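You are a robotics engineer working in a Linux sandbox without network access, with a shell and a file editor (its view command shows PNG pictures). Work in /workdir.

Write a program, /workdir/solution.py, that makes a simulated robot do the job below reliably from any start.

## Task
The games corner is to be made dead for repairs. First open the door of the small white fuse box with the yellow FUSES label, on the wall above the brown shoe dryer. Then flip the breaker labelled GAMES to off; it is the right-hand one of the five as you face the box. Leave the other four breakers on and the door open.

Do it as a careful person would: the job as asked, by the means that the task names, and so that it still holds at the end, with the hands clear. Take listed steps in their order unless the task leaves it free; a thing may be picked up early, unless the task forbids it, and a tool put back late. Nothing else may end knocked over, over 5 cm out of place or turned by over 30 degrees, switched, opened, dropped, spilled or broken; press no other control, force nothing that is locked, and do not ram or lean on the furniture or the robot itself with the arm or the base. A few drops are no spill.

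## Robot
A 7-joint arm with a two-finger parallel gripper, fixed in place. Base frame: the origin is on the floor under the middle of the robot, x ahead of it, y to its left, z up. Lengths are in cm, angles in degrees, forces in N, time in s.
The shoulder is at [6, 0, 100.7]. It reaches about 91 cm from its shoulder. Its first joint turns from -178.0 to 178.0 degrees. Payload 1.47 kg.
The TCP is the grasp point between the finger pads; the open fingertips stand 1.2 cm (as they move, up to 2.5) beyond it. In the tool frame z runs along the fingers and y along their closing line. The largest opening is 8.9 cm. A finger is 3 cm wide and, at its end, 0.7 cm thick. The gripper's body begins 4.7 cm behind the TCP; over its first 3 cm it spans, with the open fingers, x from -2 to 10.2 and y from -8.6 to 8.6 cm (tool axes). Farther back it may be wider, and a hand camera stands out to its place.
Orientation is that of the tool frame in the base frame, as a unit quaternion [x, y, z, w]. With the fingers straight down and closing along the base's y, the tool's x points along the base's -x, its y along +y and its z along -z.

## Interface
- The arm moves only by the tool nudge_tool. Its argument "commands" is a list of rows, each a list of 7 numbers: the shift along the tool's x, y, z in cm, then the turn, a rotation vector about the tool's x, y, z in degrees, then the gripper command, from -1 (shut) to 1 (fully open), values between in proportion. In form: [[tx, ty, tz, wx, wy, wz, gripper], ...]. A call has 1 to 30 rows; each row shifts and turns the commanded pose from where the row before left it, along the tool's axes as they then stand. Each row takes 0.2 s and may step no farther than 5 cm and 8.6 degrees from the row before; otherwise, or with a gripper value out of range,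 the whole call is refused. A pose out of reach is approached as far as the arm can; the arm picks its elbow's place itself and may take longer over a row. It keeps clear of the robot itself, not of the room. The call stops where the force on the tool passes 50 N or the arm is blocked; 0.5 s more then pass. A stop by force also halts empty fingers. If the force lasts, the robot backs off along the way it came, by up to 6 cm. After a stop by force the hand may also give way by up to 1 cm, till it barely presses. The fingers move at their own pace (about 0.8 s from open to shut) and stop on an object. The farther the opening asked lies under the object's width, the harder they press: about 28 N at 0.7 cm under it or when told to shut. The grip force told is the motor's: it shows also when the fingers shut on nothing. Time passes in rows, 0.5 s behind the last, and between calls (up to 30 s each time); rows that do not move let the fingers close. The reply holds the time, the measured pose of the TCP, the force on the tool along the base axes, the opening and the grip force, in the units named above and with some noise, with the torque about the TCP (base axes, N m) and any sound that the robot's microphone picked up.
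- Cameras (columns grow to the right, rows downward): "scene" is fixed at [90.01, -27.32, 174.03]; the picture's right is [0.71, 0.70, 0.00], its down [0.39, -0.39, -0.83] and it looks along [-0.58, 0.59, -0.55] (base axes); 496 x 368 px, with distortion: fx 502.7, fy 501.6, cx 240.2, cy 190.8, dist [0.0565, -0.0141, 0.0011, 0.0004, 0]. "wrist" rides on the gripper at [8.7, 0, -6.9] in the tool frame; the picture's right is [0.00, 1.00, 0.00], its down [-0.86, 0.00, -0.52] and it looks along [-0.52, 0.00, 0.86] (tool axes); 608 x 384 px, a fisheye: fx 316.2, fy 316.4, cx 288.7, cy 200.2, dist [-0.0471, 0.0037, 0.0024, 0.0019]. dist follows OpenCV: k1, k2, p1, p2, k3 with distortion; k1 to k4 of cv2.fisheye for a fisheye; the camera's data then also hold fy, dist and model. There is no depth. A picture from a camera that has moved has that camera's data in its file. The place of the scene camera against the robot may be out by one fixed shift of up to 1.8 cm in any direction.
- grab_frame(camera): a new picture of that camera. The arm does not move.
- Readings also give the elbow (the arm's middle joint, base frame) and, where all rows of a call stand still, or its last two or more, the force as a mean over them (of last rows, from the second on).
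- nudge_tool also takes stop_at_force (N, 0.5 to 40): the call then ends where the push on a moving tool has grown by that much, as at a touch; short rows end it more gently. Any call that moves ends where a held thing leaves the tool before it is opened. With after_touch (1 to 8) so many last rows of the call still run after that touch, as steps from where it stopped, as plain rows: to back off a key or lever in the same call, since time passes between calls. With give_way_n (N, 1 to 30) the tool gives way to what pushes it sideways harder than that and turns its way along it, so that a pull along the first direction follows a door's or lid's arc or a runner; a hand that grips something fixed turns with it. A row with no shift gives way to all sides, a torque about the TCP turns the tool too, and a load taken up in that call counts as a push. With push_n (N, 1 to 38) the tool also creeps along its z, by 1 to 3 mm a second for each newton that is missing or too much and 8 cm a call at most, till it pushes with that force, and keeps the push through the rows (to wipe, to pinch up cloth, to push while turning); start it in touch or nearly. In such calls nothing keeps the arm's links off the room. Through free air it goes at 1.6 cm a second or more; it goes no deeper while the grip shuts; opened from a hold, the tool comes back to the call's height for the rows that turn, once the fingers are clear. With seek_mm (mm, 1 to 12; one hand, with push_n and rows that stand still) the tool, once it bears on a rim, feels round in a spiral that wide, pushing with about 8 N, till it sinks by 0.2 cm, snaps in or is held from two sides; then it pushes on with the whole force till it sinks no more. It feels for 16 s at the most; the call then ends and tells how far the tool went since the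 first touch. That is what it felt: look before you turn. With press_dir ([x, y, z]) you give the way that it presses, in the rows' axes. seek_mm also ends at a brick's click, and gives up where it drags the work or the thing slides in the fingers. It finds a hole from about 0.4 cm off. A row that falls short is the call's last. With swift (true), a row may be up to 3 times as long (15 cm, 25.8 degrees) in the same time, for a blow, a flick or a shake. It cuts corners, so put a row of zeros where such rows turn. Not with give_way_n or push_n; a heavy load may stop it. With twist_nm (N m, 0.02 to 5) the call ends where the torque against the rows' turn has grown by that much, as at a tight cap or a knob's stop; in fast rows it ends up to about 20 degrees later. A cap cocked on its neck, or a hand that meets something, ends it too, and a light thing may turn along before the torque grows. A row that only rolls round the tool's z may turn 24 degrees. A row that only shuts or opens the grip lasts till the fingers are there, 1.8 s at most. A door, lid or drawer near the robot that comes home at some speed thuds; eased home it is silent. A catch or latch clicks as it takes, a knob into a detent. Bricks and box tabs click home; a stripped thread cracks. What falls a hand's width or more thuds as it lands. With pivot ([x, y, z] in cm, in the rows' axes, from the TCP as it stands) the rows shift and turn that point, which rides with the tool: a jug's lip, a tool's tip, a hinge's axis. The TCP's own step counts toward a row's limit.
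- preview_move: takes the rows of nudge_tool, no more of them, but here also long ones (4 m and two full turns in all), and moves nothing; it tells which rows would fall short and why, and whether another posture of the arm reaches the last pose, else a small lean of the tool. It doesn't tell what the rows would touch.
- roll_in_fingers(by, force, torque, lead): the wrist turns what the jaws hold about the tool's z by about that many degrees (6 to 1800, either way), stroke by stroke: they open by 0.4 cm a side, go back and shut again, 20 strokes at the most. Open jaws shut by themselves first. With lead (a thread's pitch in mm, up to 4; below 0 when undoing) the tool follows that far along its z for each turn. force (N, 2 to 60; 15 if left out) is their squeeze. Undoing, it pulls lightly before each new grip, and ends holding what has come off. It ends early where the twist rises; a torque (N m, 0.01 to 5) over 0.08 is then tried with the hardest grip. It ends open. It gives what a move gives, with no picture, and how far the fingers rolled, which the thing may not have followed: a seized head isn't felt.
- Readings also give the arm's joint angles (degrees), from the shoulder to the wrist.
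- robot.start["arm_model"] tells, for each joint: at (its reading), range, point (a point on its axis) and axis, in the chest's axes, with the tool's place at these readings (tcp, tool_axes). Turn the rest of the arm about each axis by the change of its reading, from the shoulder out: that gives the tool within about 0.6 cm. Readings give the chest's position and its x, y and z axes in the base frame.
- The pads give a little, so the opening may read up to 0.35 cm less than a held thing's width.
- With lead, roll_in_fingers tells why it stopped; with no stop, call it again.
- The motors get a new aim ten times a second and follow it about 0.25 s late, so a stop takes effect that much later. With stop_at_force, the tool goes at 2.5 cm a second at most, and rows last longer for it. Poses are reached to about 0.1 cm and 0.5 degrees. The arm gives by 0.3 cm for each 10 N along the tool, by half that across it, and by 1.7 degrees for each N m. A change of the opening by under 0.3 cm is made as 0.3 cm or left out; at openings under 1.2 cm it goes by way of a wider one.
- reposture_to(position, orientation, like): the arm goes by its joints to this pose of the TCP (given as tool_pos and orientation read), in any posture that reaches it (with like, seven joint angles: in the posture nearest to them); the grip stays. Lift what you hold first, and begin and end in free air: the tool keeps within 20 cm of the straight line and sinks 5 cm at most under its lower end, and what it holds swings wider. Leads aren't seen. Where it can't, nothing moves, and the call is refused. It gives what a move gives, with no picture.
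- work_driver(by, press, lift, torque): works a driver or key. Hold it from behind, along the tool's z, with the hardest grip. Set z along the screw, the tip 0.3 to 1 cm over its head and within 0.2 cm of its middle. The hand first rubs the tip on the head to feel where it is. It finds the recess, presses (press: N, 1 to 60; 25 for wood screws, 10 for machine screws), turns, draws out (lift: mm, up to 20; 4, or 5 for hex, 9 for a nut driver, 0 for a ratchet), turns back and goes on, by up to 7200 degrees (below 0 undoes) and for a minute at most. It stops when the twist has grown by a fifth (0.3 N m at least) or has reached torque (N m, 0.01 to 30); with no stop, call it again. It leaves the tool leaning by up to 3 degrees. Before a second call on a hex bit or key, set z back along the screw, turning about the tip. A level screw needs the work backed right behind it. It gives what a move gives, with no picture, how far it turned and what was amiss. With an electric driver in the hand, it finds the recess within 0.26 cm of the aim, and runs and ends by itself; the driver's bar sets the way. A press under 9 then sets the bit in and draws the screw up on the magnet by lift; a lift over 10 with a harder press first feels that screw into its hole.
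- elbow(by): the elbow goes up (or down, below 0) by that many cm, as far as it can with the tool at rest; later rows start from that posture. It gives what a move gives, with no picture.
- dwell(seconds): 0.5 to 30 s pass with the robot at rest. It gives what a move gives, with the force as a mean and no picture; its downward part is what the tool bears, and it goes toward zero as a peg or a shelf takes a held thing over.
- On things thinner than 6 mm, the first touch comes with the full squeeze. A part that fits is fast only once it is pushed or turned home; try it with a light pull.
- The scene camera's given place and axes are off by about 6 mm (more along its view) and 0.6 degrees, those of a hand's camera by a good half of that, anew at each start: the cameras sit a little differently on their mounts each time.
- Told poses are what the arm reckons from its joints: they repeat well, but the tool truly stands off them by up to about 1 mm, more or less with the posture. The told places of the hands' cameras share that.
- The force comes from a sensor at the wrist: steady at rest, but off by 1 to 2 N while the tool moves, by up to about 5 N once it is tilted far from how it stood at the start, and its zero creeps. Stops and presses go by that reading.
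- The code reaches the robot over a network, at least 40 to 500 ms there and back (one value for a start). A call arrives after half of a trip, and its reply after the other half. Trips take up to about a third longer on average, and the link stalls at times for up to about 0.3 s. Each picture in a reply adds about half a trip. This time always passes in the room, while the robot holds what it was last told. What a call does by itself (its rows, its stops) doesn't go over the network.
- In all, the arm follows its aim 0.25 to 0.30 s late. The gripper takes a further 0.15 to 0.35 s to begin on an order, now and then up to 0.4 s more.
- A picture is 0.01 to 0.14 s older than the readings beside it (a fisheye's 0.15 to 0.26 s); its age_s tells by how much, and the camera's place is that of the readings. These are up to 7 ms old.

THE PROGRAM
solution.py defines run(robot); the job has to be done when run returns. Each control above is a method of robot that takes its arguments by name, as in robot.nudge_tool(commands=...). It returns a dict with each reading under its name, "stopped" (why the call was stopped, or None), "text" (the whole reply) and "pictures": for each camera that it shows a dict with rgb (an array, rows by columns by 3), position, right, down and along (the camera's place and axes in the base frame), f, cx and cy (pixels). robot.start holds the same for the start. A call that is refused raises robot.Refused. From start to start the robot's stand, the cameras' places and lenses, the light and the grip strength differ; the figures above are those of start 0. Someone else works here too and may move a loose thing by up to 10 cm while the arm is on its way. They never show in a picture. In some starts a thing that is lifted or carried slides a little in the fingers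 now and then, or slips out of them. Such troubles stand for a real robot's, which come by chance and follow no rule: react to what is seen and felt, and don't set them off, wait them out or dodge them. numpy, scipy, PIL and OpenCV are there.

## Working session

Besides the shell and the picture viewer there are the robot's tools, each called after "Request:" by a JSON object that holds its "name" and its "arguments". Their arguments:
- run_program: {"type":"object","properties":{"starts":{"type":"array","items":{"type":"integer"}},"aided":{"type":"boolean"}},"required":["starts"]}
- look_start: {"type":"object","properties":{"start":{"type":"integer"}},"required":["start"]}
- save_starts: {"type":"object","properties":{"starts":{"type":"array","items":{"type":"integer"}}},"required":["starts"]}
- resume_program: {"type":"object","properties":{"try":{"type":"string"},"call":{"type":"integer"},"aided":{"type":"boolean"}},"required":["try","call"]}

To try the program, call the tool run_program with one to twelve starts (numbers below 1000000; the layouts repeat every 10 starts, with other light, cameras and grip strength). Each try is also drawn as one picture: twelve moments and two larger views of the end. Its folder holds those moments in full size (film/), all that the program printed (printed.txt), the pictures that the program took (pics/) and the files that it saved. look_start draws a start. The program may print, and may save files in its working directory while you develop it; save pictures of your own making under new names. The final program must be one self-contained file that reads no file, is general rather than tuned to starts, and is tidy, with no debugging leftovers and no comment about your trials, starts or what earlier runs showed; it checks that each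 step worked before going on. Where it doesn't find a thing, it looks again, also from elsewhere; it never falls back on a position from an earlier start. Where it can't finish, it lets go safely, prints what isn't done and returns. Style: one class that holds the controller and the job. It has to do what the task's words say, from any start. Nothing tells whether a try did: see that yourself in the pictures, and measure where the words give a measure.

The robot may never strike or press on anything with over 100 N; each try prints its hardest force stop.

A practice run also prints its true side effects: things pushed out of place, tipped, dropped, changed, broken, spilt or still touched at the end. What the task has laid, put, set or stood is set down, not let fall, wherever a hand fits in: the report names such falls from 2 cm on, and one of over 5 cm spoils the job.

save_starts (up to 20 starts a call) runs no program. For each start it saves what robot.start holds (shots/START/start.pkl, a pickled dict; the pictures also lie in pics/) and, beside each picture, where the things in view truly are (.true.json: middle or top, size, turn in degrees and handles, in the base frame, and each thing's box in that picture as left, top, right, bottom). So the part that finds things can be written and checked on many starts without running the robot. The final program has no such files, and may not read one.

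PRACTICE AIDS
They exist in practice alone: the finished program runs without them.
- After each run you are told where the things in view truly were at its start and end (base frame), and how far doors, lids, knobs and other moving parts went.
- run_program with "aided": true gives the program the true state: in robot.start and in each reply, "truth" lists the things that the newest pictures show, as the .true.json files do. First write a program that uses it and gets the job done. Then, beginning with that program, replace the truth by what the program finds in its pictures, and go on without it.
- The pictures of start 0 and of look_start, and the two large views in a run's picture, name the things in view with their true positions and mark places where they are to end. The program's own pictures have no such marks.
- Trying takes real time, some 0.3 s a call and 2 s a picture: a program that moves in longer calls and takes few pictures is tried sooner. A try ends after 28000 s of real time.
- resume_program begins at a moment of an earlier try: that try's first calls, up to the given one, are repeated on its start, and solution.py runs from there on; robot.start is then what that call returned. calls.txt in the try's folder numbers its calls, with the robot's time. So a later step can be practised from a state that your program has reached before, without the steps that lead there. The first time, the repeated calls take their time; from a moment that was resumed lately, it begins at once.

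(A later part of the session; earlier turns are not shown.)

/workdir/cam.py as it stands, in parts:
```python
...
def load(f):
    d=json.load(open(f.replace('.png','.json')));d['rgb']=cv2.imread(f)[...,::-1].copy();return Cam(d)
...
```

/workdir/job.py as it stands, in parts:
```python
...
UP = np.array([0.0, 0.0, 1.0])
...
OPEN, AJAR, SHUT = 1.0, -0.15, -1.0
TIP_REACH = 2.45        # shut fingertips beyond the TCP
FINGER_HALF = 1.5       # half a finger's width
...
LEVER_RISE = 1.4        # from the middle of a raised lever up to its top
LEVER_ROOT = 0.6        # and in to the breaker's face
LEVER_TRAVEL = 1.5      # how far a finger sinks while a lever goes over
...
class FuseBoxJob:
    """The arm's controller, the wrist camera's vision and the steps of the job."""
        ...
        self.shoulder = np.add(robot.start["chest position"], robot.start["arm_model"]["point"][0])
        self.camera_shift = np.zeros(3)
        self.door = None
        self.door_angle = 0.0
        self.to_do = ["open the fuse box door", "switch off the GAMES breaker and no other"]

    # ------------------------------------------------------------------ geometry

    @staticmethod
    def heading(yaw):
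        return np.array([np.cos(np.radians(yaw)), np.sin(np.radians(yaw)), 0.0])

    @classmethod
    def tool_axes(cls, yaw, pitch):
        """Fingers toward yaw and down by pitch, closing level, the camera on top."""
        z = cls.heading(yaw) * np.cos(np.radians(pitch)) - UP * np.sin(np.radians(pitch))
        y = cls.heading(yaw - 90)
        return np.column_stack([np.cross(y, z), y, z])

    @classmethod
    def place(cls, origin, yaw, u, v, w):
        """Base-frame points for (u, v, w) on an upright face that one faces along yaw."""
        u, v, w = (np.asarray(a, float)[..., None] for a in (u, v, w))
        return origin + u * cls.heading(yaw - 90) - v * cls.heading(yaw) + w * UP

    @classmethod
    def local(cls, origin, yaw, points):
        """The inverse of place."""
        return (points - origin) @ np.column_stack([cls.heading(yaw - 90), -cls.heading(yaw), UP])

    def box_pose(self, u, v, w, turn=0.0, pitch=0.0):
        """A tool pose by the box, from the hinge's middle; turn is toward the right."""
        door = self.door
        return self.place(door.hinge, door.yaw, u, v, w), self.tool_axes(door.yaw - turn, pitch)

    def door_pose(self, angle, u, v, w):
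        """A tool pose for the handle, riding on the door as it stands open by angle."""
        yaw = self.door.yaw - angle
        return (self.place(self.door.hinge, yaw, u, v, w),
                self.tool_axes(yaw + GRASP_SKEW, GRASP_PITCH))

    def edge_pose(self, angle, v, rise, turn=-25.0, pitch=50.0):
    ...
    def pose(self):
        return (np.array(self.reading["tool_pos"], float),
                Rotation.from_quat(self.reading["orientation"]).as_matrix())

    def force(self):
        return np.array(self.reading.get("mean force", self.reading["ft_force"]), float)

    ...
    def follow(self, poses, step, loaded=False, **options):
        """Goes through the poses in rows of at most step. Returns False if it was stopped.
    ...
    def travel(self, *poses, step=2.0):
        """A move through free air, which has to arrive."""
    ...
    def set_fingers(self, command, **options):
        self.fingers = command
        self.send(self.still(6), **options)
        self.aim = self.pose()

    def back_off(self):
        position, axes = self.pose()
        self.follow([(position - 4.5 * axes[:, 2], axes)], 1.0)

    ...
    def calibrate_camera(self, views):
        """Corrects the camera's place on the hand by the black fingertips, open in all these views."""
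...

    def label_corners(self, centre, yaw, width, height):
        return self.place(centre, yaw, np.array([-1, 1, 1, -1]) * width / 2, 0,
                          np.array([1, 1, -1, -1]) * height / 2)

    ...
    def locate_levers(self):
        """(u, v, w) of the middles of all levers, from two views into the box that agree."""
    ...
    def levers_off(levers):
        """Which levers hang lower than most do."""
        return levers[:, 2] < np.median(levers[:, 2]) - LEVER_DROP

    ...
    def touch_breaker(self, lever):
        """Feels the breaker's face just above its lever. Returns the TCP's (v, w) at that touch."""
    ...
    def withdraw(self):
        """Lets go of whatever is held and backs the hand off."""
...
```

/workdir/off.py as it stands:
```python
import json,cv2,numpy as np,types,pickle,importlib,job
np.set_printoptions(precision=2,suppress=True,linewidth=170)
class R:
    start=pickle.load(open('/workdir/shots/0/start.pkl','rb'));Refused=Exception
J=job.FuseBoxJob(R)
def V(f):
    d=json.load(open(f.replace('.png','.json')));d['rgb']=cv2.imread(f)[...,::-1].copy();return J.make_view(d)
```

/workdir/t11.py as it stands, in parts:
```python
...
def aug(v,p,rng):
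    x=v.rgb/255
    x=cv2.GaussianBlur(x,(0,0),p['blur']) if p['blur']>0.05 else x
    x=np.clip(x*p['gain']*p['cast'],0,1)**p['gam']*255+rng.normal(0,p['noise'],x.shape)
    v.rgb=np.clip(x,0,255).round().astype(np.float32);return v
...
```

View /workdir/my/m.png

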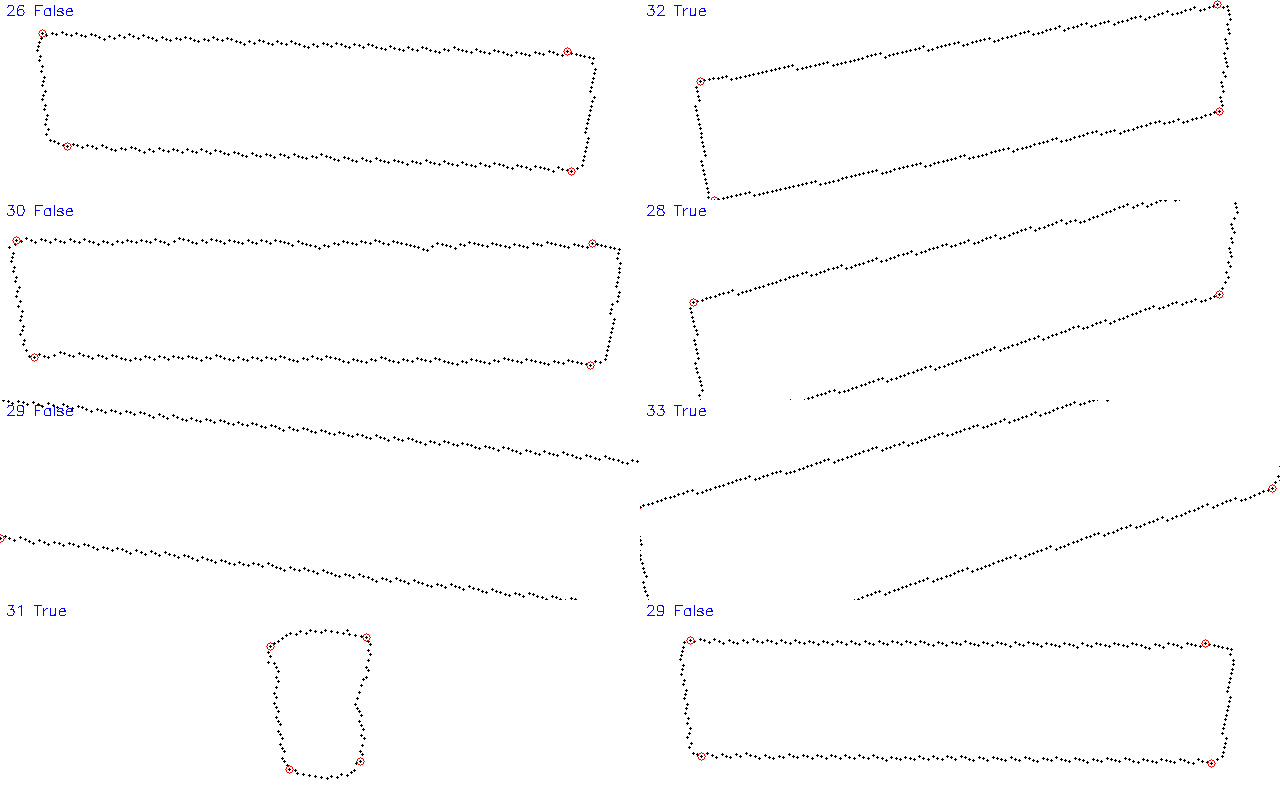

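```bash
cd /workdir && python3 - <<'EOF'
s=open('job.py').read()
a=s.index('    @staticmethod\n    def corner_rays');b=s.index('    def label_corners(')
s=s[:a]+'''    @staticmethod
    def corner_rays(outline):
        """Fits four straight edges to the rays of a lying oblong's outline. None if they don't fit."""
        ahead = outline.mean(0) / np.linalg.norm(outline.mean(0))
        right = np.cross(ahead, UP) / np.linalg.norm(np.cross(ahead, UP))
        axes = np.column_stack([right, np.cross(ahead, right), ahead])
        points = outline @ axes
        points = points[:, :2] / points[:, 2:]
        dx, dy = cv2.fitLine(points.astype(np.float32), cv2.DIST_L2, 0, 0.01, 0.01)[:2, 0]
        diagonals = np.array([[-2, -3], [2, -3], [2, 3], [-2, 3]]) @ np.array([[dx, dy], [-dy, dx]])
        rough = points[(points @ diagonals.T).argmax(0)]
        lines = []
        for a, b in zip(rough, np.roll(rough, -1, 0)):
            length = np.linalg.norm(b - a) + 1e-9
            along, aside = ((points - a) @ np.array([b - a, (b - a)[::-1] * [1, -1]]).T / length).T
            near = (abs(along / length - 0.5) < 0.4) & (abs(aside) < 0.012)
            if near.sum() < 4:
                return None
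            dx, dy, x, y = cv2.fitLine((1000 * points[near]).astype(np.float32),
                                       cv2.DIST_HUBER, 0, 0.01, 0.01).ravel()
            lines.append(np.cross([x / 1000, y / 1000, 1], [dx, dy, 0]))
        corners = np.cross(np.roll(lines, 1, 0), lines)
        corners = (corners / corners[:, 2:]) @ axes.T
        return corners / np.linalg.norm(corners, axis=1, keepdims=True)

'''+s[b:]
open('job.py','w').write(s)
EOF
python3 - <<'EOF'
import cv2,numpy as np
for a in (-80,-60,-20,20,60,80,160):
    t=np.linspace(-1,1,30)[:,None]*[np.cos(np.radians(a)),np.sin(np.radians(a))]*.2
    print(a,cv2.fitLine(t.astype(np.float32),cv2.DIST_L2,0,.01,.01)[:2,0])
EOF
time OMP_NUM_THREADS=1 python3 t11.py 40
```

```text
-80 [ 0.17364822 -0.9848077 ]
-60 [ 0.49999997 -0.86602545]
-20 [ 0.9396926  -0.34202012]
20 [0.9396926  0.34202012]
60 [0.49999997 0.86602545]
80 [0.17364822 0.9848077 ]
160 [ 0.9396926  -0.34202012]
Counter()
400 0 [27.9  -4.6  -0.07 -0.95  0.33] [28.34 -3.51  0.54 -0.57  0.54]
real	2m30.975s
user	4m33.169s
sys	0m21.629s
```

```bash
cd /workdir && cat > t15.py <<'EOF'
from t11 import *
for run in ['011_start5','011_start9','012_start1','012_start6','012_start15','008_start4','009_start0','009_start2','009_start3','009_start7','009_start8']:
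    s=int(run.split('start')[1]);st=pickle.load(open(f'shots/{s}/start.pkl','rb'))
    class RR: start=st;Refused=Exception
    fs=sorted(glob.glob(f'runs/{run}/pics/*wrist.png'))[4:7];X=[]
    j=job.FuseBoxJob(RR);j.calibrate_camera([V(f) for f in fs]);ref=j.camera_shift
    for k in range(40):
        rng=np.random.default_rng(k)
        p=dict(gain=float(np.exp(rng.uniform(-.6,.35))),cast=rng.uniform(.9,1.1,3),gam=rng.uniform(.85,1.2),blur=rng.uniform(0,1.1),noise=rng.uniform(0,6))
        j=job.FuseBoxJob(RR);j.calibrate_camera([aug(V(f),p,rng) for f in fs]);X.append(j.camera_shift)
    X=np.array(X);ok=abs(X).sum(1)>0;print(run,ref,'gave up',(~ok).sum(),'max dev',abs(X[ok]-ref).max(0))
EOF
python3 t15.py
cat > dev_faults.py <<'EOF'


def run(robot):
    j=FuseBoxJob(robot);once=set()
    def first(n):
        new=n not in once;once.add(n);return new
    grasp,swing,sweep,press=j.grasp_handle,j.swing_door,j.sweep_door,j.press_lever
    def bad_grasp(a):
        if first('g'):j.door.handle=j.door.handle+[0,3.5,0]
        r=grasp(a);print('grasp at',a,r);return r
    def bad_swing(a):
        global PULL_GOAL
        if first('s'):
            PULL_GOAL=SLIP;swing(a);PULL_GOAL=50.
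            j.set_fingers(AJAR);p,T=j.pose();j.follow([(p-3.5*T[:,2],T)],1);j.set_fingers(SHUT)
            swing(SLIP)
        else:swing(a)
    def bad_sweep(a):
        print('sweep from',a)
        if not first('w'):sweep(a)
    def bad_press(l):
        print('press',l)
        press(l+[0,0,-2.2] if first('p') else l)
    SLIP=(12.,22.,36.)[int(robot.start['joint angles'][0]*10)%3];print('slip at',SLIP)
    j.grasp_handle,j.swing_door,j.sweep_door,j.press_lever=bad_grasp,bad_swing,bad_sweep,bad_press
    j.run()
EOF
cat job.py dbg.py dev_faults.py > solution.py
```

```text
011_start5 [0.23 0.25 0.46] gave up 0 max dev [0.01 0.   0.02]
011_start9 [-0.43  0.19  0.08] gave up 0 max dev [0.03 0.02 0.04]
012_start1 [0.06 0.29 0.5 ] gave up 0 max dev [0.01 0.02 0.04]
012_start6 [ 0.01 -0.04 -0.81] gave up 0 max dev [0.01 0.   0.03]
012_start15 [ 0.18 -0.13 -0.37] gave up 0 max dev [0.04 0.03 0.05]
008_start4 [0.19 0.07 0.27] gave up 0 max dev [0.02 0.03 0.04]
009_start0 [0.   0.12 0.92] gave up 0 max dev [0.01 0.   0.02]
009_start2 [0.32 0.11 0.37] gave up 0 max dev [0.03 0.03 0.07]
009_start3 [-0.39  0.17  0.  ] gave up 0 max dev [0.02 0.03 0.04]
009_start7 [-0.11  0.03  0.48] gave up 0 max dev [0.02 0.05 0.06]
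009_start8 [ 0.07 -0.19 -0.41] gave up 0 max dev [0.01 0.   0.02]
```

Request:
{"name": "run_program", "arguments": {"starts": [5,9,1], "aided": true}}

```text
start 5: the program ran to its end; ended at 155 s after 79 calls; force stops 0; side effects: none; picture: runs/014_start5/film.png
truly, at the start (base frame, cm): fuse box door middle [54.0, 30.8, 120.0], turned to 0.0 degrees (shut 0.0, open 120.0)
truly, at the end (base frame, cm): fuse box door middle [27.5, 35.8, 120.0], turned to 101.9 degrees (shut 0.0, open 120.0); games breaker middle [63.1, 24.6, 120.6], turned to 28.0 degrees (shut -28.0, open 28.0); air breaker middle [59.6, 28.8, 120.6], turned to 28.0 degrees (shut -28.0, open 28.0); care breaker middle [56.1, 33.0, 120.6], turned to 28.0 degrees (shut -28.0, open 28.0); bench breaker middle [52.6, 37.3, 120.6], turned to 28.0 degrees (shut -28.0, open 28.0); cardio breaker middle [49.1, 41.5, 120.6], turned to 28.0 degrees (shut -28.0, open 28.0); gel dispenser lever middle [74.8, 3.1, 146.4], turned to -0.0 degrees (shut 0.0, open 14.0)
truly, parts that move: fuse box door turns from 0 (shut) to 120 (open) degrees: 0 at the start, 0 to 101.9 on the way, 101.9 at the end; gel dispenser lever turns from 0 (shut) to 14 (open) degrees: -0 at the start, -0 to -0 on the way, -0 at the end; games breaker turns from -28 (shut) to 28 (open) degrees: 28 at the start, 28 to 28 on the way, 28 at the end; care breaker turns from -28 (shut) to 28 (open) degrees: 28 at the start, 28 to 28 on the way, 28 at the end; fresh air fan dial turns from -75 (shut) to 75 (open) degrees: -75 at the start, -75 to -75 on the way, -75 at the end; air breaker turns from -28 (shut) to 28 (open) degrees: 28 at the start, 28 to 28 on the way, 28 at the end; bench breaker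 turns from -28 (shut) to 28 (open) degrees: 28 at the start, 28 to 28 on the way, 28 at the end; cardio breaker turns from -28 (shut) to 28 (open) degrees: 28 at the start, 28 to 28 on the way, 28 at the end
slip at 36.0
grasp at 0.0 False
grasp at 0.0 True
grasp at 36.5 True
sweep from 50.5
sweep from 50.5
press [27.85 -3.75 -0.19]
Stopped: the face of the GAMES breaker was not felt. Not done: switch off the GAMES breaker and no other.

start 9: the program ran to its end; ended at 148 s after 80 calls; force stops 0; side effects: none; picture: runs/014_start9/film.png
truly, at the start (base frame, cm): fuse box door middle [53.3, 36.6, 120.0], turned to 0.0 degrees (shut 0.0, open 120.0)
truly, at the end (base frame, cm): fuse box door middle [26.2, 36.5, 120.0], turned to 102.5 degrees (shut 0.0, open 120.0); games breaker middle [63.4, 32.2, 120.6], turned to 28.0 degrees (shut -28.0, open 28.0); air breaker middle [59.2, 35.7, 120.6], turned to 28.0 degrees (shut -28.0, open 28.0); care breaker middle [54.9, 39.2, 120.6], turned to 28.0 degrees (shut -28.0, open 28.0); bench breaker middle [50.7, 42.7, 120.6], turned to 28.0 degrees (shut -28.0, open 28.0); cardio breaker middle [46.4, 46.1, 120.6], turned to 28.0 degrees (shut -28.0, open 28.0); gel dispenser lever middle [79.1, 13.5, 146.4], turned to -0.0 degrees (shut 0.0, open 14.0)
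truly, parts that move: fuse box door turns from 0 (shut) to 120 (open) degrees: 0 at the start, 0 to 102.5 on the way, 102.5 at the end; gel dispenser lever turns from 0 (shut) to 14 (open) degrees: -0 at the start, -0 to -0 on the way, -0 at the end; fresh air fan dial turns from -75 (shut) to 75 (open) degrees: -75 at the start, -75 to -75 on the way, -75 at the end; games breaker turns from -28 (shut) to 28 (open) degrees: 28 at the start, 28 to 28 on the way, 28 at the end; care breaker turns from -28 (shut) to 28 (open) degrees: 28 at the start, 28 to 28 on the way, 28 at the end; air breaker turns from -28 (shut) to 28 (open) degrees: 28 at the start, 28 to 28 on the way, 28 at the end; bench breaker turns from -28 (shut) to 28 (open) degrees: 28 at the start, 28 to 28 on the way, 28 at the end; cardio breaker turns from -28 (shut) to 28 (open) degrees: 28 at the start, 28 to 28 on the way, 28 at the end
slip at 22.0
grasp at 0.0 False
grasp at 0.0 True
grasp at 21.75 True
sweep from 50.25
sweep from 50.25
press [28.16 -4.27 -0.  ]
Stopped: the face of the GAMES breaker was not felt. Not done: switch off the GAMES breaker and no other.

start 1: the program ran to its end; ended at 173 s after 79 calls; force stops 0; side effects: none; picture: runs/014_start1/film.png
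truly, at the start (base frame, cm): fuse box door middle [60.4, 36.1, 120.0], turned to 0.0 degrees (shut 0.0, open 120.0)
truly, at the end (base frame, cm): fuse box door middle [33.9, 39.6, 120.0], turned to 100.9 degrees (shut 0.0, open 120.0); games breaker middle [69.8, 30.2, 120.6], turned to 28.0 degrees (shut -28.0, open 28.0); air breaker middle [66.2, 34.3, 120.6], turned to 28.0 degrees (shut -28.0, open 28.0); care breaker middle [62.5, 38.4, 120.6], turned to 28.0 degrees (shut -28.0, open 28.0); bench breaker middle [58.8, 42.5, 120.6], turned to 28.0 degrees (shut -28.0, open 28.0); cardio breaker middle [55.1, 46.5, 120.6], turned to 28.0 degrees (shut -28.0, open 28.0); gel dispenser lever middle [82.5, 9.3, 146.4], turned to -0.0 degrees (shut 0.0, open 14.0)
truly, parts that move: fuse box door turns from 0 (shut) to 120 (open) degrees: 0 at the start, 0 to 100.9 on the way, 100.9 at the end; gel dispenser lever turns from 0 (shut) to 14 (open) degrees: -0 at the start, -0 to -0 on the way, -0 at the end; games breaker turns from -28 (shut) to 28 (open) degrees: 28 at the start, 28 to 28 on the way, 28 at the end; care breaker turns from -28 (shut) to 28 (open) degrees: 28 at the start, 28 to 28 on the way, 28 at the end; fresh air fan dial turns from -75 (shut) to 75 (open) degrees: -75 at the start, -75 to -75 on the way, -75 at the end; air breaker turns from -28 (shut) to 28 (open) degrees: 28 at the start, 28 to 28 on the way, 28 at the end; bench breaker turns from -28 (shut) to 28 (open) degrees: 28 at the start, 28 to 28 on the way, 28 at the end; cardio breaker turns from -28 (shut) to 28 (open) degrees: 28 at the start, 28 to 28 on the way, 28 at the end
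slip at 22.0
grasp at 0.0 False
grasp at 0.0 True
grasp at 23.25 True
sweep from 50.25
sweep from 50.25
press [27.86 -3.83 -0.24]
Stopped: the face of the GAMES breaker was not felt. Not done: switch off the GAMES breaker and no other.
```

```bash
cd /workdir && tail -8 runs/014_start5/log.txt | cut -c1-170; sed -n '/def touch_breaker/,$p' job.py
```

```text
## locate_levers [[ 5.93 -3.81 -0.19]  [11.35 -3.89 -0.25]  [16.83 -3.88 -0.24]  [22.32 -3.71 -0.17]  [27.85 -3.75 -0.19]]
S touch_breaker 141.9 p [27.86  2.63  1.37] F [ 0.4 -0.9 -1.7] gap 0.0 q [ 53  -1 -50 128 -52 -50  38] el [13. 53. 10.]   
S touch_breaker 144.7 p [27.92  0.68  1.36] F [-0.1 -1.2 -1.4] gap 0.0 q [ 53   3 -50 124 -51 -51  41] el [13. 51.  9.] stopped in row 11: the force on the tool changed b
S touch_breaker 146.2 p [27.81  2.54  1.8 ] F [ 0.1 -0.9 -1.8] gap 0.0 q [ 53  -2 -50 127 -53 -49  39] el [13. 53. 10.]   
S touch_breaker 148.8 p [27.85  0.67  1.86] F [ 0.  -1.1 -1.7] gap 0.0 q [ 52   3 -49 123 -52 -50  42] el [13. 51.  9.] stopped in row 10: the force on the tool changed b
S touch_breaker 150.3 p [27.8   2.55  2.2 ] F [ 0.1 -0.8 -1.8] gap 0.0 q [ 52  -2 -49 127 -53 -48  40] el [14. 53. 10.]   
S touch_breaker 153.1 p [27.87  0.4   2.37] F [ 0.1 -1.  -1.6] gap 0.0 q [ 52   2 -48 123 -51 -49  42] el [13. 51.  9.] stopped in row 11: the force on the tool changed b
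S back_off 155.2 p [27.79  4.9   2.26] F [ 0.1 -0.9 -1.7] gap 0.0 q [ 51  -8 -48 131 -54 -46  36] el [14. 56. 10.]   
    def touch_breaker(self, lever):
        """Feels the breaker's face just above its lever. Returns the TCP's (v, w) at that touch."""
        u, v, w = lever
        expected = v - LEVER_ROOT + TIP_REACH
        w += LEVER_RISE + FINGER_HALF + 0.8
        self.fingers = SHUT
        for _ in range(3):
            self.travel(self.box_pose(u, expected + 4.5, w), step=1.5)
            touched = not self.follow([self.box_pose(u, expected - 1.3, w)], 0.25, stop_at_force=3)
            depth = self.local(self.door.hinge, self.door.yaw, self.pose()[0])[1]
            if touched and depth < expected + 1.2:
                return depth, w
            w += 0.5 if touched else -0.4
        raise RuntimeError("the face of the GAMES breaker was not felt")

    def press_lever(self, lever):
        """Sets the shut fingertips over the lever and pushes down until it has gone over."""
        u = lever[0]
        v, w = self.touch_breaker(lever)
        v += 1.0
        self.follow([self.box_pose(u, v, w)], 0.5)
        free, contact = self.force()[2], None
        for sink in np.arange(0.3, 6.0, 0.3):
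            done = self.follow([self.box_pose(u, v, w - sink)], 0.5, loaded=True)
            push, height = self.force()[2] - free, self.pose()[0][2]
            if contact is None and push > 1.2:
                contact = height
            over = contact is not None and contact - height > LEVER_TRAVEL
            if not done or over or push > 42 or "click" in str(self.reading.get("heard")):
                break
        self.follow([self.box_pose(u, v, w), self.box_pose(u, v + 6, w)], 1.0, loaded=True)

    def switch_off(self):
        self.travel(self.box_pose(self.door.width / 2 + 5, 17, 7, -5, 15))
        levers = self.locate_levers()
        for _ in range(3):
            if self.levers_off(levers)[-1]:
                break
            self.press_lever(levers[-1])
            levers = self.locate_levers()
        off = self.levers_off(levers)
        if not off[-1]:
            raise RuntimeError("the GAMES lever did not go down")
        if off[:-1].any():
            raise RuntimeError("another breaker is off as well")

    def withdraw(self):
        """Lets go of whatever is held and backs the hand off."""
        try:
            if self.holds_handle():
                self.set_fingers(AJAR)
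            self.back_off()
        except self.robot.Refused:
            print("The hand could not be drawn back.")

    def run(self):
        try:
            self.measure_door(self.find_label())
            self.pull_door()
            self.push_door()
            self.to_do.pop(0)
            self.switch_off()
            print("Done: the door is open and GAMES is off.")
        except Exception as trouble:
            self.withdraw()
            print(f"Stopped: {trouble}. Not done: {'; '.join(self.to_do)}.")


def run(robot):
    FuseBoxJob(robot).run()
```

```bash
cd /workdir && python3 - <<'EOF'
s=open('job.py').read()
a=s.index('    def touch_breaker(self');b=s.index('    def withdraw(self)')
s=s[:a]+'''    def touch_breaker(self, lever):
        """Feels for the breaker's face just above its lever. Returns whether the shut fingers are on it."""
        u, v, w = lever
        expected = v - LEVER_ROOT + TIP_REACH
        w += LEVER_RISE + FINGER_HALF + 0.8
        self.fingers = SHUT
        for _ in range(3):
            self.travel(self.box_pose(u, expected + 4.5, w), step=1.5)
            touched = not self.follow([self.box_pose(u, expected - 1.3, w)], 0.25, stop_at_force=3)
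            if touched and self.box_place()[1] < expected + 1.2:
                return True
            w += 0.6 if touched else -0.4
        self.back_off()
        return False

    def press_lever(self, lever):
        """From the breaker's face, pushes the lever down until it clicks or is at its stop."""
        u, (_, v, w) = lever[0], self.box_place()
        v += 1.0
        self.follow([self.box_pose(u, v, w)], 0.5)
        free, contact = self.force()[2], None
        for sink in np.arange(0.3, 6.0, 0.3):
            done = self.follow([self.box_pose(u, v, w - sink)], 0.5, loaded=True)
            push, height = self.force()[2] - free, self.box_place()[2]
            if contact is None and push > 1.2:
                contact = height
            at_stop = contact is not None and contact - height > LEVER_TRAVEL and push > 8
            if not done or at_stop or push > 42 or "click" in str(self.reading.get("heard")):
                break
        # Leave outward: on the way up a finger could lift the lever again.
        self.follow([self.box_pose(u, out, height + 0.3) for out in (v, v + 6)], 1.0, loaded=True)

    def switch_off(self):
        """Presses the right-hand lever until the pictures show it, and it alone, down."""
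        self.travel(self.box_pose(self.door.width / 2 + 5, 17, 7, -5, 15))
        levers = self.locate_levers()
        for _ in range(3):
            if self.levers_off(levers)[-1]:
                break
            if self.touch_breaker(levers[-1]):
                self.press_lever(levers[-1])
            levers = self.locate_levers()
        off = self.levers_off(levers)
        if not off[-1]:
            raise RuntimeError("the GAMES lever did not go down")
        if off[:-1].any():
            raise RuntimeError("another breaker is off as well")

'''+s[b:]
a='''    def force(self):
'''
s=s.replace(a,'''    def box_place(self):
        """The TCP's (u, v, w) from the hinge's middle."""
        return self.local(self.door.hinge, self.door.yaw, self.pose()[0])

'''+a)
open('job.py','w').write(s)
EOF
cat > dev_faults.py <<'EOF'


def run(robot):
    j=FuseBoxJob(robot);count={}
    def nth(n):
        count[n]=count.get(n,0)+1;return count[n]
    mode=int(robot.start['joint angles'][0]*10)
    touch,press,swing,send=j.touch_breaker,j.press_lever,j.swing_door,j.send
    def bad_touch(l):
        r=touch(l+[0,0,-2.6] if nth('t')==1 else l);print('touch',r);return r
    def deaf(rows,**k):
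        r=send(rows,**k);j.reading.pop('heard',None);return r
    def bad_swing(a):
        global PULL_GOAL
        PULL_GOAL=25.;swing(a);raise RuntimeError('injected fault')
    j.touch_breaker,j.send=bad_touch,deaf
    if abs(robot.start['tool_pos'][0]-31.19)<.02:j.swing_door=bad_swing
    j.run()
EOF
cat job.py dbg.py dev_faults.py > solution.py
```

```text
(no output)
```

Request:
{"name": "run_program", "arguments": {"starts": [0,9,3], "aided": true}}

```text
start 0: the program ran to its end; ended at 47 s after 24 calls; force stops 0; side effects: none; picture: runs/015_start0/film.png
truly, at the start (base frame, cm): fuse box door middle [61.8, 31.0, 120.0], turned to 0.0 degrees (shut 0.0, open 120.0)
truly, at the end (base frame, cm): fuse box door middle [55.3, 27.1, 120.0], turned to 25.3 degrees (shut 0.0, open 120.0); games breaker middle [71.3, 25.3, 120.6], turned to 28.0 degrees (shut -28.0, open 28.0); air breaker middle [67.5, 29.3, 120.6], turned to 28.0 degrees (shut -28.0, open 28.0); care breaker middle [63.8, 33.4, 120.6], turned to 28.0 degrees (shut -28.0, open 28.0); bench breaker middle [60.0, 37.4, 120.6], turned to 28.0 degrees (shut -28.0, open 28.0); cardio breaker middle [56.3, 41.4, 120.6], turned to 28.0 degrees (shut -28.0, open 28.0); gel dispenser lever middle [84.2, 4.6, 146.4], turned to -0.0 degrees (shut 0.0, open 14.0)
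truly, parts that move: fuse box door turns from 0 (shut) to 120 (open) degrees: 0 at the start, 0 to 25.5 on the way, 25.3 at the end; gel dispenser lever turns from 0 (shut) to 14 (open) degrees: -0 at the start, -0 to -0 on the way, -0 at the end; fresh air fan dial turns from -75 (shut) to 75 (open) degrees: -75 at the start, -75 to -75 on the way, -75 at the end; games breaker turns from -28 (shut) to 28 (open) degrees: 28 at the start, 28 to 28 on the way, 28 at the end; air breaker turns from -28 (shut) to 28 (open) degrees: 28 at the start, 28 to 28 on the way, 28 at the end; care breaker turns from -28 (shut) to 28 (open) degrees: 28 at the start, 28 to 28 on the way, 28 at the end; bench breaker turns from -28 (shut) to 28 (open) degrees: 28 at the start, 28 to 28 on the way, 28 at the end; cardio breaker turns from -28 (shut) to 28 (open) degrees: 28 at the start, 28 to 28 on the way, 28 at the end
Stopped: injected fault. Not done: open the fuse box door; switch off the GAMES breaker and no other.

start 9: the program ran to its end; ended at 132 s after 74 calls; force stops 0; side effects: none; picture: runs/015_start9/film.png
truly, at the start (base frame, cm): fuse box door middle [53.3, 36.6, 120.0], turned to 0.0 degrees (shut 0.0, open 120.0)
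truly, at the end (base frame, cm): fuse box door middle [26.1, 36.7, 120.0], turned to 103.2 degrees (shut 0.0, open 120.0); games breaker middle [63.4, 32.2, 119.4], turned to -28.0 degrees (shut -28.0, open 28.0); care breaker middle [54.9, 39.2, 120.6], turned to 28.0 degrees (shut -28.0, open 28.0); air breaker middle [59.2, 35.7, 120.6], turned to 28.0 degrees (shut -28.0, open 28.0); bench breaker middle [50.7, 42.7, 120.6], turned to 28.0 degrees (shut -28.0, open 28.0); cardio breaker middle [46.4, 46.1, 120.6], turned to 28.0 degrees (shut -28.0, open 28.0); gel dispenser lever middle [79.1, 13.5, 146.4], turned to -0.0 degrees (shut 0.0, open 14.0)
truly, parts that move: fuse box door turns from 0 (shut) to 120 (open) degrees: 0 at the start, 0 to 103.2 on the way, 103.2 at the end; gel dispenser lever turns from 0 (shut) to 14 (open) degrees: -0 at the start, -0 to -0 on the way, -0 at the end; fresh air fan dial turns from -75 (shut) to 75 (open) degrees: -75 at the start, -75 to -75 on the way, -75 at the end; games breaker turns from -28 (shut) to 28 (open) degrees: 28 at the start, -28 to 28 on the way, -28 at the end; cardio breaker turns from -28 (shut) to 28 (open) degrees: 28 at the start, 28 to 28 on the way, 28 at the end; bench breaker turns from -28 (shut) to 28 (open) degrees: 28 at the start, 28 to 28 on the way, 28 at the end; care breaker turns from -28 (shut) to 28 (open) degrees: 28 at the start, 28 to 28 on the way, 28 at the end; air breaker turns from -28 (shut) to 28 (open) degrees: 28 at the start, 28 to 28 on the way, 28 at the end
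touch False
touch True
Done: the door is open and GAMES is off.

start 3: the program ran to its end; ended at 135 s after 74 calls; force stops 0; side effects: none; picture: runs/015_start3/film.png
truly, at the start (base frame, cm): fuse box door middle [61.4, 30.0, 120.0], turned to 0.0 degrees (shut 0.0, open 120.0)
truly, at the end (base frame, cm): fuse box door middle [34.8, 33.5, 120.0], turned to 101.2 degrees (shut 0.0, open 120.0); games breaker middle [70.8, 24.2, 119.4], turned to -28.0 degrees (shut -28.0, open 28.0); care breaker middle [63.4, 32.3, 120.6], turned to 28.0 degrees (shut -28.0, open 28.0); air breaker middle [67.1, 28.2, 120.6], turned to 28.0 degrees (shut -28.0, open 28.0); bench breaker middle [59.7, 36.3, 120.6], turned to 28.0 degrees (shut -28.0, open 28.0); cardio breaker middle [56.0, 40.4, 120.6], turned to 28.0 degrees (shut -28.0, open 28.0); gel dispenser lever middle [83.5, 3.3, 146.4], turned to -0.0 degrees (shut 0.0, open 14.0)
truly, parts that move: fuse box door turns from 0 (shut) to 120 (open) degrees: 0 at the start, 0 to 101.2 on the way, 101.2 at the end; gel dispenser lever turns from 0 (shut) to 14 (open) degrees: -0 at the start, -0 to -0 on the way, -0 at the end; fresh air fan dial turns from -75 (shut) to 75 (open) degrees: -75 at the start, -75 to -75 on the way, -75 at the end; games breaker turns from -28 (shut) to 28 (open) degrees: 28 at the start, -28 to 28 on the way, -28 at the end; cardio breaker turns from -28 (shut) to 28 (open) degrees: 28 at the start, 28 to 28 on the way, 28 at the end; bench breaker turns from -28 (shut) to 28 (open) degrees: 28 at the start, 28 to 28 on the way, 28 at the end; care breaker turns from -28 (shut) to 28 (open) degrees: 28 at the start, 28 to 28 on the way, 28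 at the end; air breaker turns from -28 (shut) to 28 (open) degrees: 28 at the start, 28 to 28 on the way, 28 at the end
touch False
touch True
Done: the door is open and GAMES is off.
```

```bash
cd /workdir && grep press_lever runs/015_start9/log.txt | cut -c1-80 | tail -7; cp job.py solution.py; python3 -m pyflakes job.py 2>&1 | head; awk 'length>120' job.py | wc -l; wc -l job.py; sed -n '1,260p' job.py
```

```text
python3.13: No module named pyflakes
0
639 job.py
"""Open the fuse box and switch off its right-hand breaker, GAMES.

Lengths are in cm, angles in degrees, forces in N. Places on the box are given as
(u, v, w): to the right along the shut door, out of it into the room, and up.
"""
from itertools import combinations, product
from types import SimpleNamespace

import cv2
import numpy as np
from scipy import ndimage
from scipy.optimize import least_squares
from scipy.spatial.transform import Rotation

UP = np.array([0.0, 0.0, 1.0])

# The gripper
OPEN, AJAR, SHUT = 1.0, -0.15, -1.0
TIP_REACH = 2.45        # shut fingertips beyond the TCP
FINGER_HALF = 1.5       # half a finger's width
OPEN_TIPS = np.array([[FINGER_HALF, -4.8, 1.2], [FINGER_HALF, 4.8, 1.2]])  # their upper edges, tool frame

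# The door
PULL_GOAL = 50.0        # how far it is pulled by its handle
PUSH_GOAL = 102.0       # and then pushed from its inner side
DOOR_SLACK = 10.0       # by how much it may stay short of either
DOOR_CONTRAST = 0.22    # its rim stands out from its face by at least this much
GRASP_PITCH = 25.0      # fingers point down by this much at the handle
GRASP_SKEW = 15.0       # and come from the side of the door's free edge

# The breakers
BREAKERS = 5
LEVER_RISE = 1.4        # from the middle of a raised lever up to its top
LEVER_ROOT = 0.6        # and in to the breaker's face
LEVER_TRAVEL = 1.5      # how far a finger sinks while a lever goes over
LEVER_DROP = 0.35       # a lever that is off lies at least this much lower


class FuseBoxJob:
    """The arm's controller, the wrist camera's vision and the steps of the job."""

    def __init__(self, robot):
        self.robot = robot
        self.reading = robot.start
        self.aim = self.pose()
        self.fingers = OPEN
        self.shoulder = np.add(robot.start["chest position"], robot.start["arm_model"]["point"][0])
        self.camera_shift = np.zeros(3)
        self.door = None
        self.door_angle = 0.0
        self.to_do = ["open the fuse box door", "switch off the GAMES breaker and no other"]

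    # ------------------------------------------------------------------ geometry

    @staticmethod
    def heading(yaw):
        return np.array([np.cos(np.radians(yaw)), np.sin(np.radians(yaw)), 0.0])

    @classmethod
    def tool_axes(cls, yaw, pitch):
        """Fingers toward yaw and down by pitch, closing level, the camera on top."""
        z = cls.heading(yaw) * np.cos(np.radians(pitch)) - UP * np.sin(np.radians(pitch))
        y = cls.heading(yaw - 90)
        return np.column_stack([np.cross(y, z), y, z])

    @classmethod
    def place(cls, origin, yaw, u, v, w):
        """Base-frame points for (u, v, w) on an upright face that one faces along yaw."""
        u, v, w = (np.asarray(a, float)[..., None] for a in (u, v, w))
        return origin + u * cls.heading(yaw - 90) - v * cls.heading(yaw) + w * UP

    @classmethod
    def local(cls, origin, yaw, points):
        """The inverse of place."""
        return (points - origin) @ np.column_stack([cls.heading(yaw - 90), -cls.heading(yaw), UP])

    def box_pose(self, u, v, w, turn=0.0, pitch=0.0):
        """A tool pose by the box, from the hinge's middle; turn is toward the right."""
        door = self.door
        return self.place(door.hinge, door.yaw, u, v, w), self.tool_axes(door.yaw - turn, pitch)

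    def door_pose(self, angle, u, v, w):
        """A tool pose for the handle, riding on the door as it stands open by angle."""
        yaw = self.door.yaw - angle
        return (self.place(self.door.hinge, yaw, u, v, w),
                self.tool_axes(yaw + GRASP_SKEW, GRASP_PITCH))

    def edge_pose(self, angle, v, rise, turn=-25.0, pitch=50.0):
        """A tool pose at the top edge of the door, which stands open by angle."""
        door = self.door
        return (self.place(door.hinge, door.yaw - angle, door.width - 7, v, door.top + rise),
                self.tool_axes(door.yaw - turn, pitch))

    # ---------------------------------------------------------------- controller

    def pose(self):
        return (np.array(self.reading["tool_pos"], float),
                Rotation.from_quat(self.reading["orientation"]).as_matrix())

    def box_place(self):
        """The TCP's (u, v, w) from the hinge's middle."""
        return self.local(self.door.hinge, self.door.yaw, self.pose()[0])

    def force(self):
        return np.array(self.reading.get("mean force", self.reading["ft_force"]), float)

    def still(self, rows):
        return [[0.0] * 6 + [self.fingers]] * rows

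    def send(self, rows, **options):
        """Runs the rows. Returns False if they were stopped."""
        for first in range(0, len(rows), 30):
            self.reading = self.robot.nudge_tool(commands=rows[first:first + 30], **options)
            if self.reading["stopped"]:
                return False
        return True

    def follow(self, poses, step, loaded=False, **options):
        """Goes through the poses in rows of at most step. Returns False if it was stopped.

        Under load the arm stands off its aim, so the rows then count from the aim.
        """
        position, axes = self.aim if loaded else self.pose()
        rows = []
        for goal, goal_axes in poses:
            turn = Rotation.from_matrix(axes.T @ goal_axes).as_rotvec(degrees=True)
            count = int(max(np.linalg.norm(goal - position) / step, np.linalg.norm(turn) / 5)) + 1
            for _ in range(count):
                shift = axes.T @ (goal - position) / count
                rows.append([float(a) for a in (*shift, *(turn / count), self.fingers)])
                axes = axes @ Rotation.from_rotvec(turn / count, degrees=True).as_matrix()
            position = goal
        done = self.send(rows + self.still(2), **options)
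        self.aim = (position, axes) if done else self.pose()
        return done

    def travel(self, *poses, step=2.0):
        """A move through free air, which has to arrive."""
        for pose in poses:
            for _ in range(3):
                self.follow([pose], step)
                if np.linalg.norm(self.force()) > 15:
                    raise RuntimeError("the hand met something on its way")
                position, axes = self.pose()
                off = np.degrees(Rotation.from_matrix(axes.T @ pose[1]).magnitude())
                if np.linalg.norm(position - pose[0]) < 0.6 and off < 3:
                    break
                self.raise_elbow()
            else:
                raise RuntimeError("the arm cannot get to where it has to go")

    def set_fingers(self, command, **options):
        self.fingers = command
        self.send(self.still(6), **options)
        self.aim = self.pose()

    def back_off(self):
        position, axes = self.pose()
        self.follow([(position - 4.5 * axes[:, 2], axes)], 1.0)

    def raise_elbow(self):
        try:
            self.reading = self.robot.elbow(by=30)
        except self.robot.Refused:
            pass

    # -------------------------------------------------------------------- camera

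    def look(self):
        view = self.make_view(self.robot.grab_frame(camera="wrist")["pictures"]["wrist"])
        view.position += view.axes @ self.camera_shift
        return view

    @staticmethod
    def make_view(picture):
        axes = np.column_stack([picture["right"], picture["down"], picture["along"]])
        matrix = np.array([[picture["f"], 0, picture["cx"]],
                           [0, picture["fy"], picture["cy"]], [0, 0, 1]], float)
        return SimpleNamespace(rgb=np.asarray(picture["rgb"], np.float32),
                               position=np.array(picture["position"], float),
                               axes=Rotation.from_matrix(axes).as_matrix(),
                               matrix=matrix, dist=np.array(picture["dist"], float))

    @staticmethod
    def project(view, points):
        """Pixels of base-frame points in the fisheye picture."""
        x, y, z = np.moveaxis((points - view.position) @ view.axes, -1, 0)
        radius = np.hypot(x, y) + 1e-9
        angle = np.arctan2(radius, z)
        scale = angle * np.polyval([*view.dist[::-1], 1.0], angle ** 2) / radius
        return np.stack([x * scale, y * scale], -1) * view.matrix.diagonal()[:2] + view.matrix[:2, 2]

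    @staticmethod
    def rays(view, pixels):
        flat = cv2.fisheye.undistortPoints(np.asarray(pixels, float).reshape(-1, 1, 2),
                                           view.matrix, view.dist).reshape(-1, 2)
        rays = np.column_stack([flat, np.ones(len(flat))]) @ view.axes.T
        return rays / np.linalg.norm(rays, axis=1, keepdims=True)

    @classmethod
    def sample(cls, view, points, image=None):
        """The picture (or a map made from it) at a 2-D array of base-frame points."""
        pixels = cls.project(view, points).astype(np.float32)
        return cv2.remap(view.rgb if image is None else image, pixels, None, cv2.INTER_LINEAR,
                         borderMode=cv2.BORDER_REPLICATE)

    @staticmethod
    def meet(origins, rays):
        """The point nearest to the rays, and by how much the worst ray misses it."""
        across = [np.eye(3) - np.outer(ray, ray) for ray in rays]
        point = np.linalg.lstsq(sum(across), sum(a @ o for a, o in zip(across, origins)), rcond=None)[0]
        return point, max(np.linalg.norm(a @ (point - o)) for a, o in zip(across, origins))

    @staticmethod
    def darkness(view, width):
        """How much darker than its surroundings each pixel is (0 to 1), for things under width px."""
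        grey = cv2.GaussianBlur(view.rgb.mean(2), (0, 0), 0.7)
        smooth = cv2.medianBlur(grey, 5)
        around = cv2.morphologyEx(smooth, cv2.MORPH_CLOSE, np.ones((width, width), np.uint8))
        return np.clip(1 - grey / np.maximum(around, 10), 0, 1)

    def calibrate_camera(self, views):
        """Corrects the camera's place on the hand by the black fingertips, open in all these views."""
        start = self.robot.start
        told = self.make_view(start["pictures"]["wrist"])
        tips = start["tool_pos"] + Rotation.from_quat(start["orientation"]).apply(OPEN_TIPS)
        brightest, pixels = np.max([view.rgb.mean(2) for view in views], axis=0), []
        for column, row in self.project(told, tips).astype(int):
            window = brightest[row - 50:row + 80, column - 55:column + 55]
            dark = window < (np.percentile(window, 5) + np.median(window[:25])) / 2
            rows = np.flatnonzero(dark[:-3].sum(1) >= 8)
            edge = np.flatnonzero(dark[rows[0] + 3]) if len(rows) else []
            if len(edge) == 0 or np.ptp(edge) > 45:
                return
            pixels.append((column - 55 + (edge[0] + edge[-1]) / 2, row - 50 + rows[0] - 0.5))
        position, miss = self.meet(tips, self.rays(told, pixels))
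        shift = (position - told.position) @ told.axes
        if miss < 0.25 and np.linalg.norm(shift) < 1.8:
            for view in views:
                view.position += view.axes @ (shift - self.camera_shift)
            self.camera_shift = shift

    # ----------------------------------------------------------- seeing the door

    def yellow_labels(self, view):
        """Corner rays (top left, then clockwise) of each yellow oblong with dark print on it."""
        red, green, blue = np.moveaxis(cv2.GaussianBlur(view.rgb, (0, 0), 0.8), -1, 0)
        yellow = (np.minimum(red, green) - blue) / (np.maximum(red, green) + 15)
        mask = cv2.morphologyEx((yellow > 0.36).astype(np.uint8), cv2.MORPH_CLOSE, np.ones((3, 3), np.uint8))
        size = np.array(mask.shape[::-1])
        found = []
        for contour in cv2.findContours(mask, cv2.RETR_EXTERNAL, cv2.CHAIN_APPROX_NONE)[0]:
            hull, outline = cv2.convexHull(contour), contour[:, 0]
            area = cv2.contourArea(hull)
            if area < 300 or cv2.contourArea(contour) < 0.6 * area:
                continue
            if outline.min() < 2 or (outline.max(0) > size - 3).any():
                continue
            inside = cv2.fillConvexPoly(np.zeros_like(mask), hull, 1) > 0
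            printed = np.mean(red[inside] < 0.6 * np.percentile(red[inside], 90))
```

```bash
cd /workdir && sed -n '/    def angle_by_label/,/    def touch_breaker/p' job.py
```

```text
    def angle_by_label(self, view):
        """How far the door stands open, by its label. None if the label is not in view."""
        door, angles = self.door, np.arange(-5, 130, 0.25)
        corners = np.array([self.label_corners(self.place(door.hinge, door.yaw - a, *door.label_at), door.yaw - a,
                                               door.label.width, door.label.height) for a in angles])
        expected = corners - view.position
        expected /= np.linalg.norm(expected, axis=2, keepdims=True)
        for rays in self.yellow_labels(view):
            error = np.degrees(np.linalg.norm(expected - rays, axis=2).max(1))
            if error.min() < 5:
                return float(angles[error.argmin()])
        return None

    def wide_door_contrast(self, view):
        """How clearly a view from above shows the door wide open: a plain face with edges round it."""
        door, angles = self.door, np.arange(PUSH_GOAL - DOOR_SLACK, 125, 0.5)
        edges = np.sqrt(sum(ndimage.gaussian_gradient_magnitude(np.log(colour + 8), 2.5)
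                            for colour in np.moveaxis(view.rgb, -1, 0)))

        def strength(u, w):
            points = [self.place(door.hinge, door.yaw - a, u * door.width, -0.4, w * door.top) for a in angles]
            return self.sample(view, np.reshape(points, (len(angles), -1, 3)), edges).mean(1)

        out, down = np.linspace(0.3, 1, 30), np.linspace(-1, 1, 30)
        rim = (strength(out, 1) + strength(out, -1) + strength(1, down)) / 3
        face = strength(*np.meshgrid(0.9 * out, 0.6 * down))
        return (rim - face).max()

    # ------------------------------------------------------- seeing the breakers

    def lever_rays(self, view):
        """Rays to the row of black levers in the box, from left to right. None without such a row."""
        door, cell = self.door, 0.1
        u, w = np.meshgrid(np.arange(0, door.width, cell), np.arange(-door.top + 2, door.top - 2, cell))
        points = self.place(door.hinge, door.yaw, u, -3.0, w)
        dark = self.sample(view, points, self.darkness(view, 45))
        solid = cv2.morphologyEx((dark > 0.5).astype(np.uint8), cv2.MORPH_OPEN, np.ones((6, 6), np.uint8))
        _, _, stats, middles = cv2.connectedComponentsWithStats(solid)
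        blobs = sorted(tuple(middle) for (_, _, wide, high, area), middle in zip(stats[1:] * cell, middles[1:] * cell)
                       if 1.2 < wide < 5 and high < 4 and area * cell > 1.0)
        rows = []
        for row in combinations(blobs[:14], BREAKERS):
            gaps, heights = np.diff([blob[0] for blob in row]), [blob[1] for blob in row]
            if gaps.min() > 2 and np.ptp(gaps) < 0.2 * gaps.mean() and np.ptp(heights) < 2:
                rows.append(np.array(row))
        if len(rows) != 1:
            return None
        rays = self.place(door.hinge, door.yaw, u[0, 0] + rows[0][:, 0], -3.0, w[0, 0] + rows[0][:, 1]) - view.position
        return rays / np.linalg.norm(rays, axis=1, keepdims=True)

    def locate_levers(self):
        """(u, v, w) of the middles of all levers, from two views into the box that agree."""
        middle, sightings = self.door.width / 2, []
        self.fingers = OPEN
        for u, v, w in ((9, 13, 0), (1, 13, 0), (5, 16, 2), (11, 16, -2), (3, 11, -2)):
            self.travel(self.box_pose(middle + u, v, w))
            view = self.look()
            rays = self.lever_rays(view)
            if rays is None:
                continue
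            for origin, earlier in sightings:
                points, misses = zip(*(self.meet([origin, view.position], pair) for pair in zip(earlier, rays)))
                levers = self.local(self.door.hinge, self.door.yaw, np.array(points))
                if max(misses) < 0.3 and np.ptp(levers[:, 1]) < 1.5 and -12 < levers[:, 1].mean() < 0:
                    return levers
            sightings.append((view.position, rays))
        raise RuntimeError("the five breakers were not found in the box")

    @staticmethod
    def levers_off(levers):
        """Which levers hang lower than most do."""
        return levers[:, 2] < np.median(levers[:, 2]) - LEVER_DROP

    # ------------------------------------------------------------------- the job

    def lookout(self, yaw, reach, rise, pitch):
        return self.shoulder + reach * self.heading(yaw) + rise * UP, self.tool_axes(yaw, pitch)

    def find_label(self):
        """Looks round from close to the shoulder until two views show the yellow label."""
        roll = -self.reading["joint angles"][6]
        self.send([[0, 0, 0, 0, 0, roll / 12, self.fingers]] * 12)
        out = self.pose()[0] - self.shoulder
        yaw = np.degrees(np.arctan2(out[1], out[0]))
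        self.travel(self.lookout(yaw / 2, 32, 34, 60))
        views = []
        for rise, pitch, yaws in ((31, 20, (0, 22, 44, 66)), (24, 5, (55, 33, 11, -11, -33))):
            for yaw in yaws:
                self.travel(self.lookout(yaw, 39, rise, pitch))
                views.append(self.look())
                label = self.locate_label(views[-3:])
                if label:
                    return label
        raise RuntimeError("the yellow FUSES label was not found")

    def measure_door(self, label):
        """Measures the shut door from three places in front of its label, and from more if need be."""
        self.fingers, views = OPEN, []
        for u, v, w, pitch in ((0, 21, 4, 12), (7, 15, 1, 10), (14, 19, 2, 5),
                               (3, 18, -2, 0), (10, 22, 5, 12), (15, 16, -1, 5)):
            self.travel((self.place(label.centre, label.yaw, u, v, w), self.tool_axes(label.yaw, pitch)))
            views.append(self.look())
            if len(views) >= 3:
                self.calibrate_camera(views)
                self.door = self.locate_door(views[-3:])
                if self.door:
                    return
        raise RuntimeError("the door's handle was not found")

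    def holds_handle(self):
        return 0.4 < self.reading["finger_gap"] < 2.2

    def grasp_handle(self, angle):
        """Takes the handle of the door, which stands open by angle."""
        u, v, w = self.door.handle
        position, axes = self.door_pose(angle, u, v + 0.4, w)
        self.fingers = AJAR
        self.travel((position - 5 * axes[:, 2], axes))
        if not self.follow([(position, axes)], 0.5, stop_at_force=5):
            if np.linalg.norm(self.pose()[0] - position) > 1.2:
                return False
            self.follow([(self.pose()[0] - 0.4 * axes[:, 2], axes)], 0.5)
        self.set_fingers(SHUT)
        return self.holds_handle()

    def swing_door(self, angle):
        """Leads the held handle round the hinge, easing off what pushes it out of its arc."""
        door = self.door
        hold = self.local(door.hinge, door.yaw - angle, self.aim[0])
        while angle < PULL_GOAL:
            stretch = min(4.0 if angle < 8 else 7.0, PULL_GOAL - angle)
            arc = [self.door_pose(a, *hold) for a in np.linspace(angle, angle + stretch, 6)[1:]]
            if not self.follow(arc, 1.2, loaded=True) or not self.holds_handle():
                return
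            angle += stretch
            outward, _, upward = self.local(0.0, door.yaw - angle, self.force())
            hold += np.clip(np.array([outward, 0.0, upward]) / 30, -0.4, 0.4)

    def check_door_angle(self):
        """Reads the door's angle off its label, from farther off if it is not seen at once."""
        for _ in range(3):
            angle = self.angle_by_label(self.look())
            if angle is not None:
                return angle
            position, axes = self.pose()
            self.follow([(position - 2 * axes[:, 2] + 2 * UP, axes)], 1.0)
        raise RuntimeError("the door's label was lost from view")

    def pull_door(self):
        """Opens the door half way by its handle; a door that stays shut is measured anew."""
        for _ in range(4):
            if self.grasp_handle(self.door_angle):
                self.swing_door(self.door_angle)
            self.set_fingers(AJAR)
            self.back_off()
            self.door_angle = self.check_door_angle()
            if self.door_angle > PULL_GOAL - DOOR_SLACK:
                return
            if self.door_angle < 2:
                self.measure_door(self.door.label)
                self.door_angle = 0.0
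        raise RuntimeError("the door did not come open")

    def sweep_door(self, angle):
        """Lowers the shut fingers behind the door's top edge, pushes it round and lifts them out."""
        self.travel(self.edge_pose(angle, -5, 5))
        if self.follow([self.edge_pose(angle, -5, -0.9)], 0.5, stop_at_force=6):
            self.follow([self.edge_pose(a, -3, -0.9) for a in np.linspace(angle, PUSH_GOAL, 29)[1:]], 1.2)
        self.back_off()
        position, axes = self.pose()
        self.travel((position + 3 * UP, axes))

    def push_door(self):
        """Reaches over the door and opens it wide from within, which keeps the arm clear of it."""
        self.set_fingers(SHUT)
        self.travel(self.edge_pose(self.door_angle, 7, 5.5, 5, 35),
                    self.edge_pose(self.door_angle, -5, 5.5, -10, 45), step=1.5)
        for _ in range(3):
            self.sweep_door(self.door_angle)
            for v in (-8, -12):
                self.travel(self.edge_pose(PUSH_GOAL, v, 5.5))
                if self.wide_door_contrast(self.look()) > DOOR_CONTRAST:
                    return
        raise RuntimeError("the door did not open wide")

    def touch_breaker(self, lever):
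```

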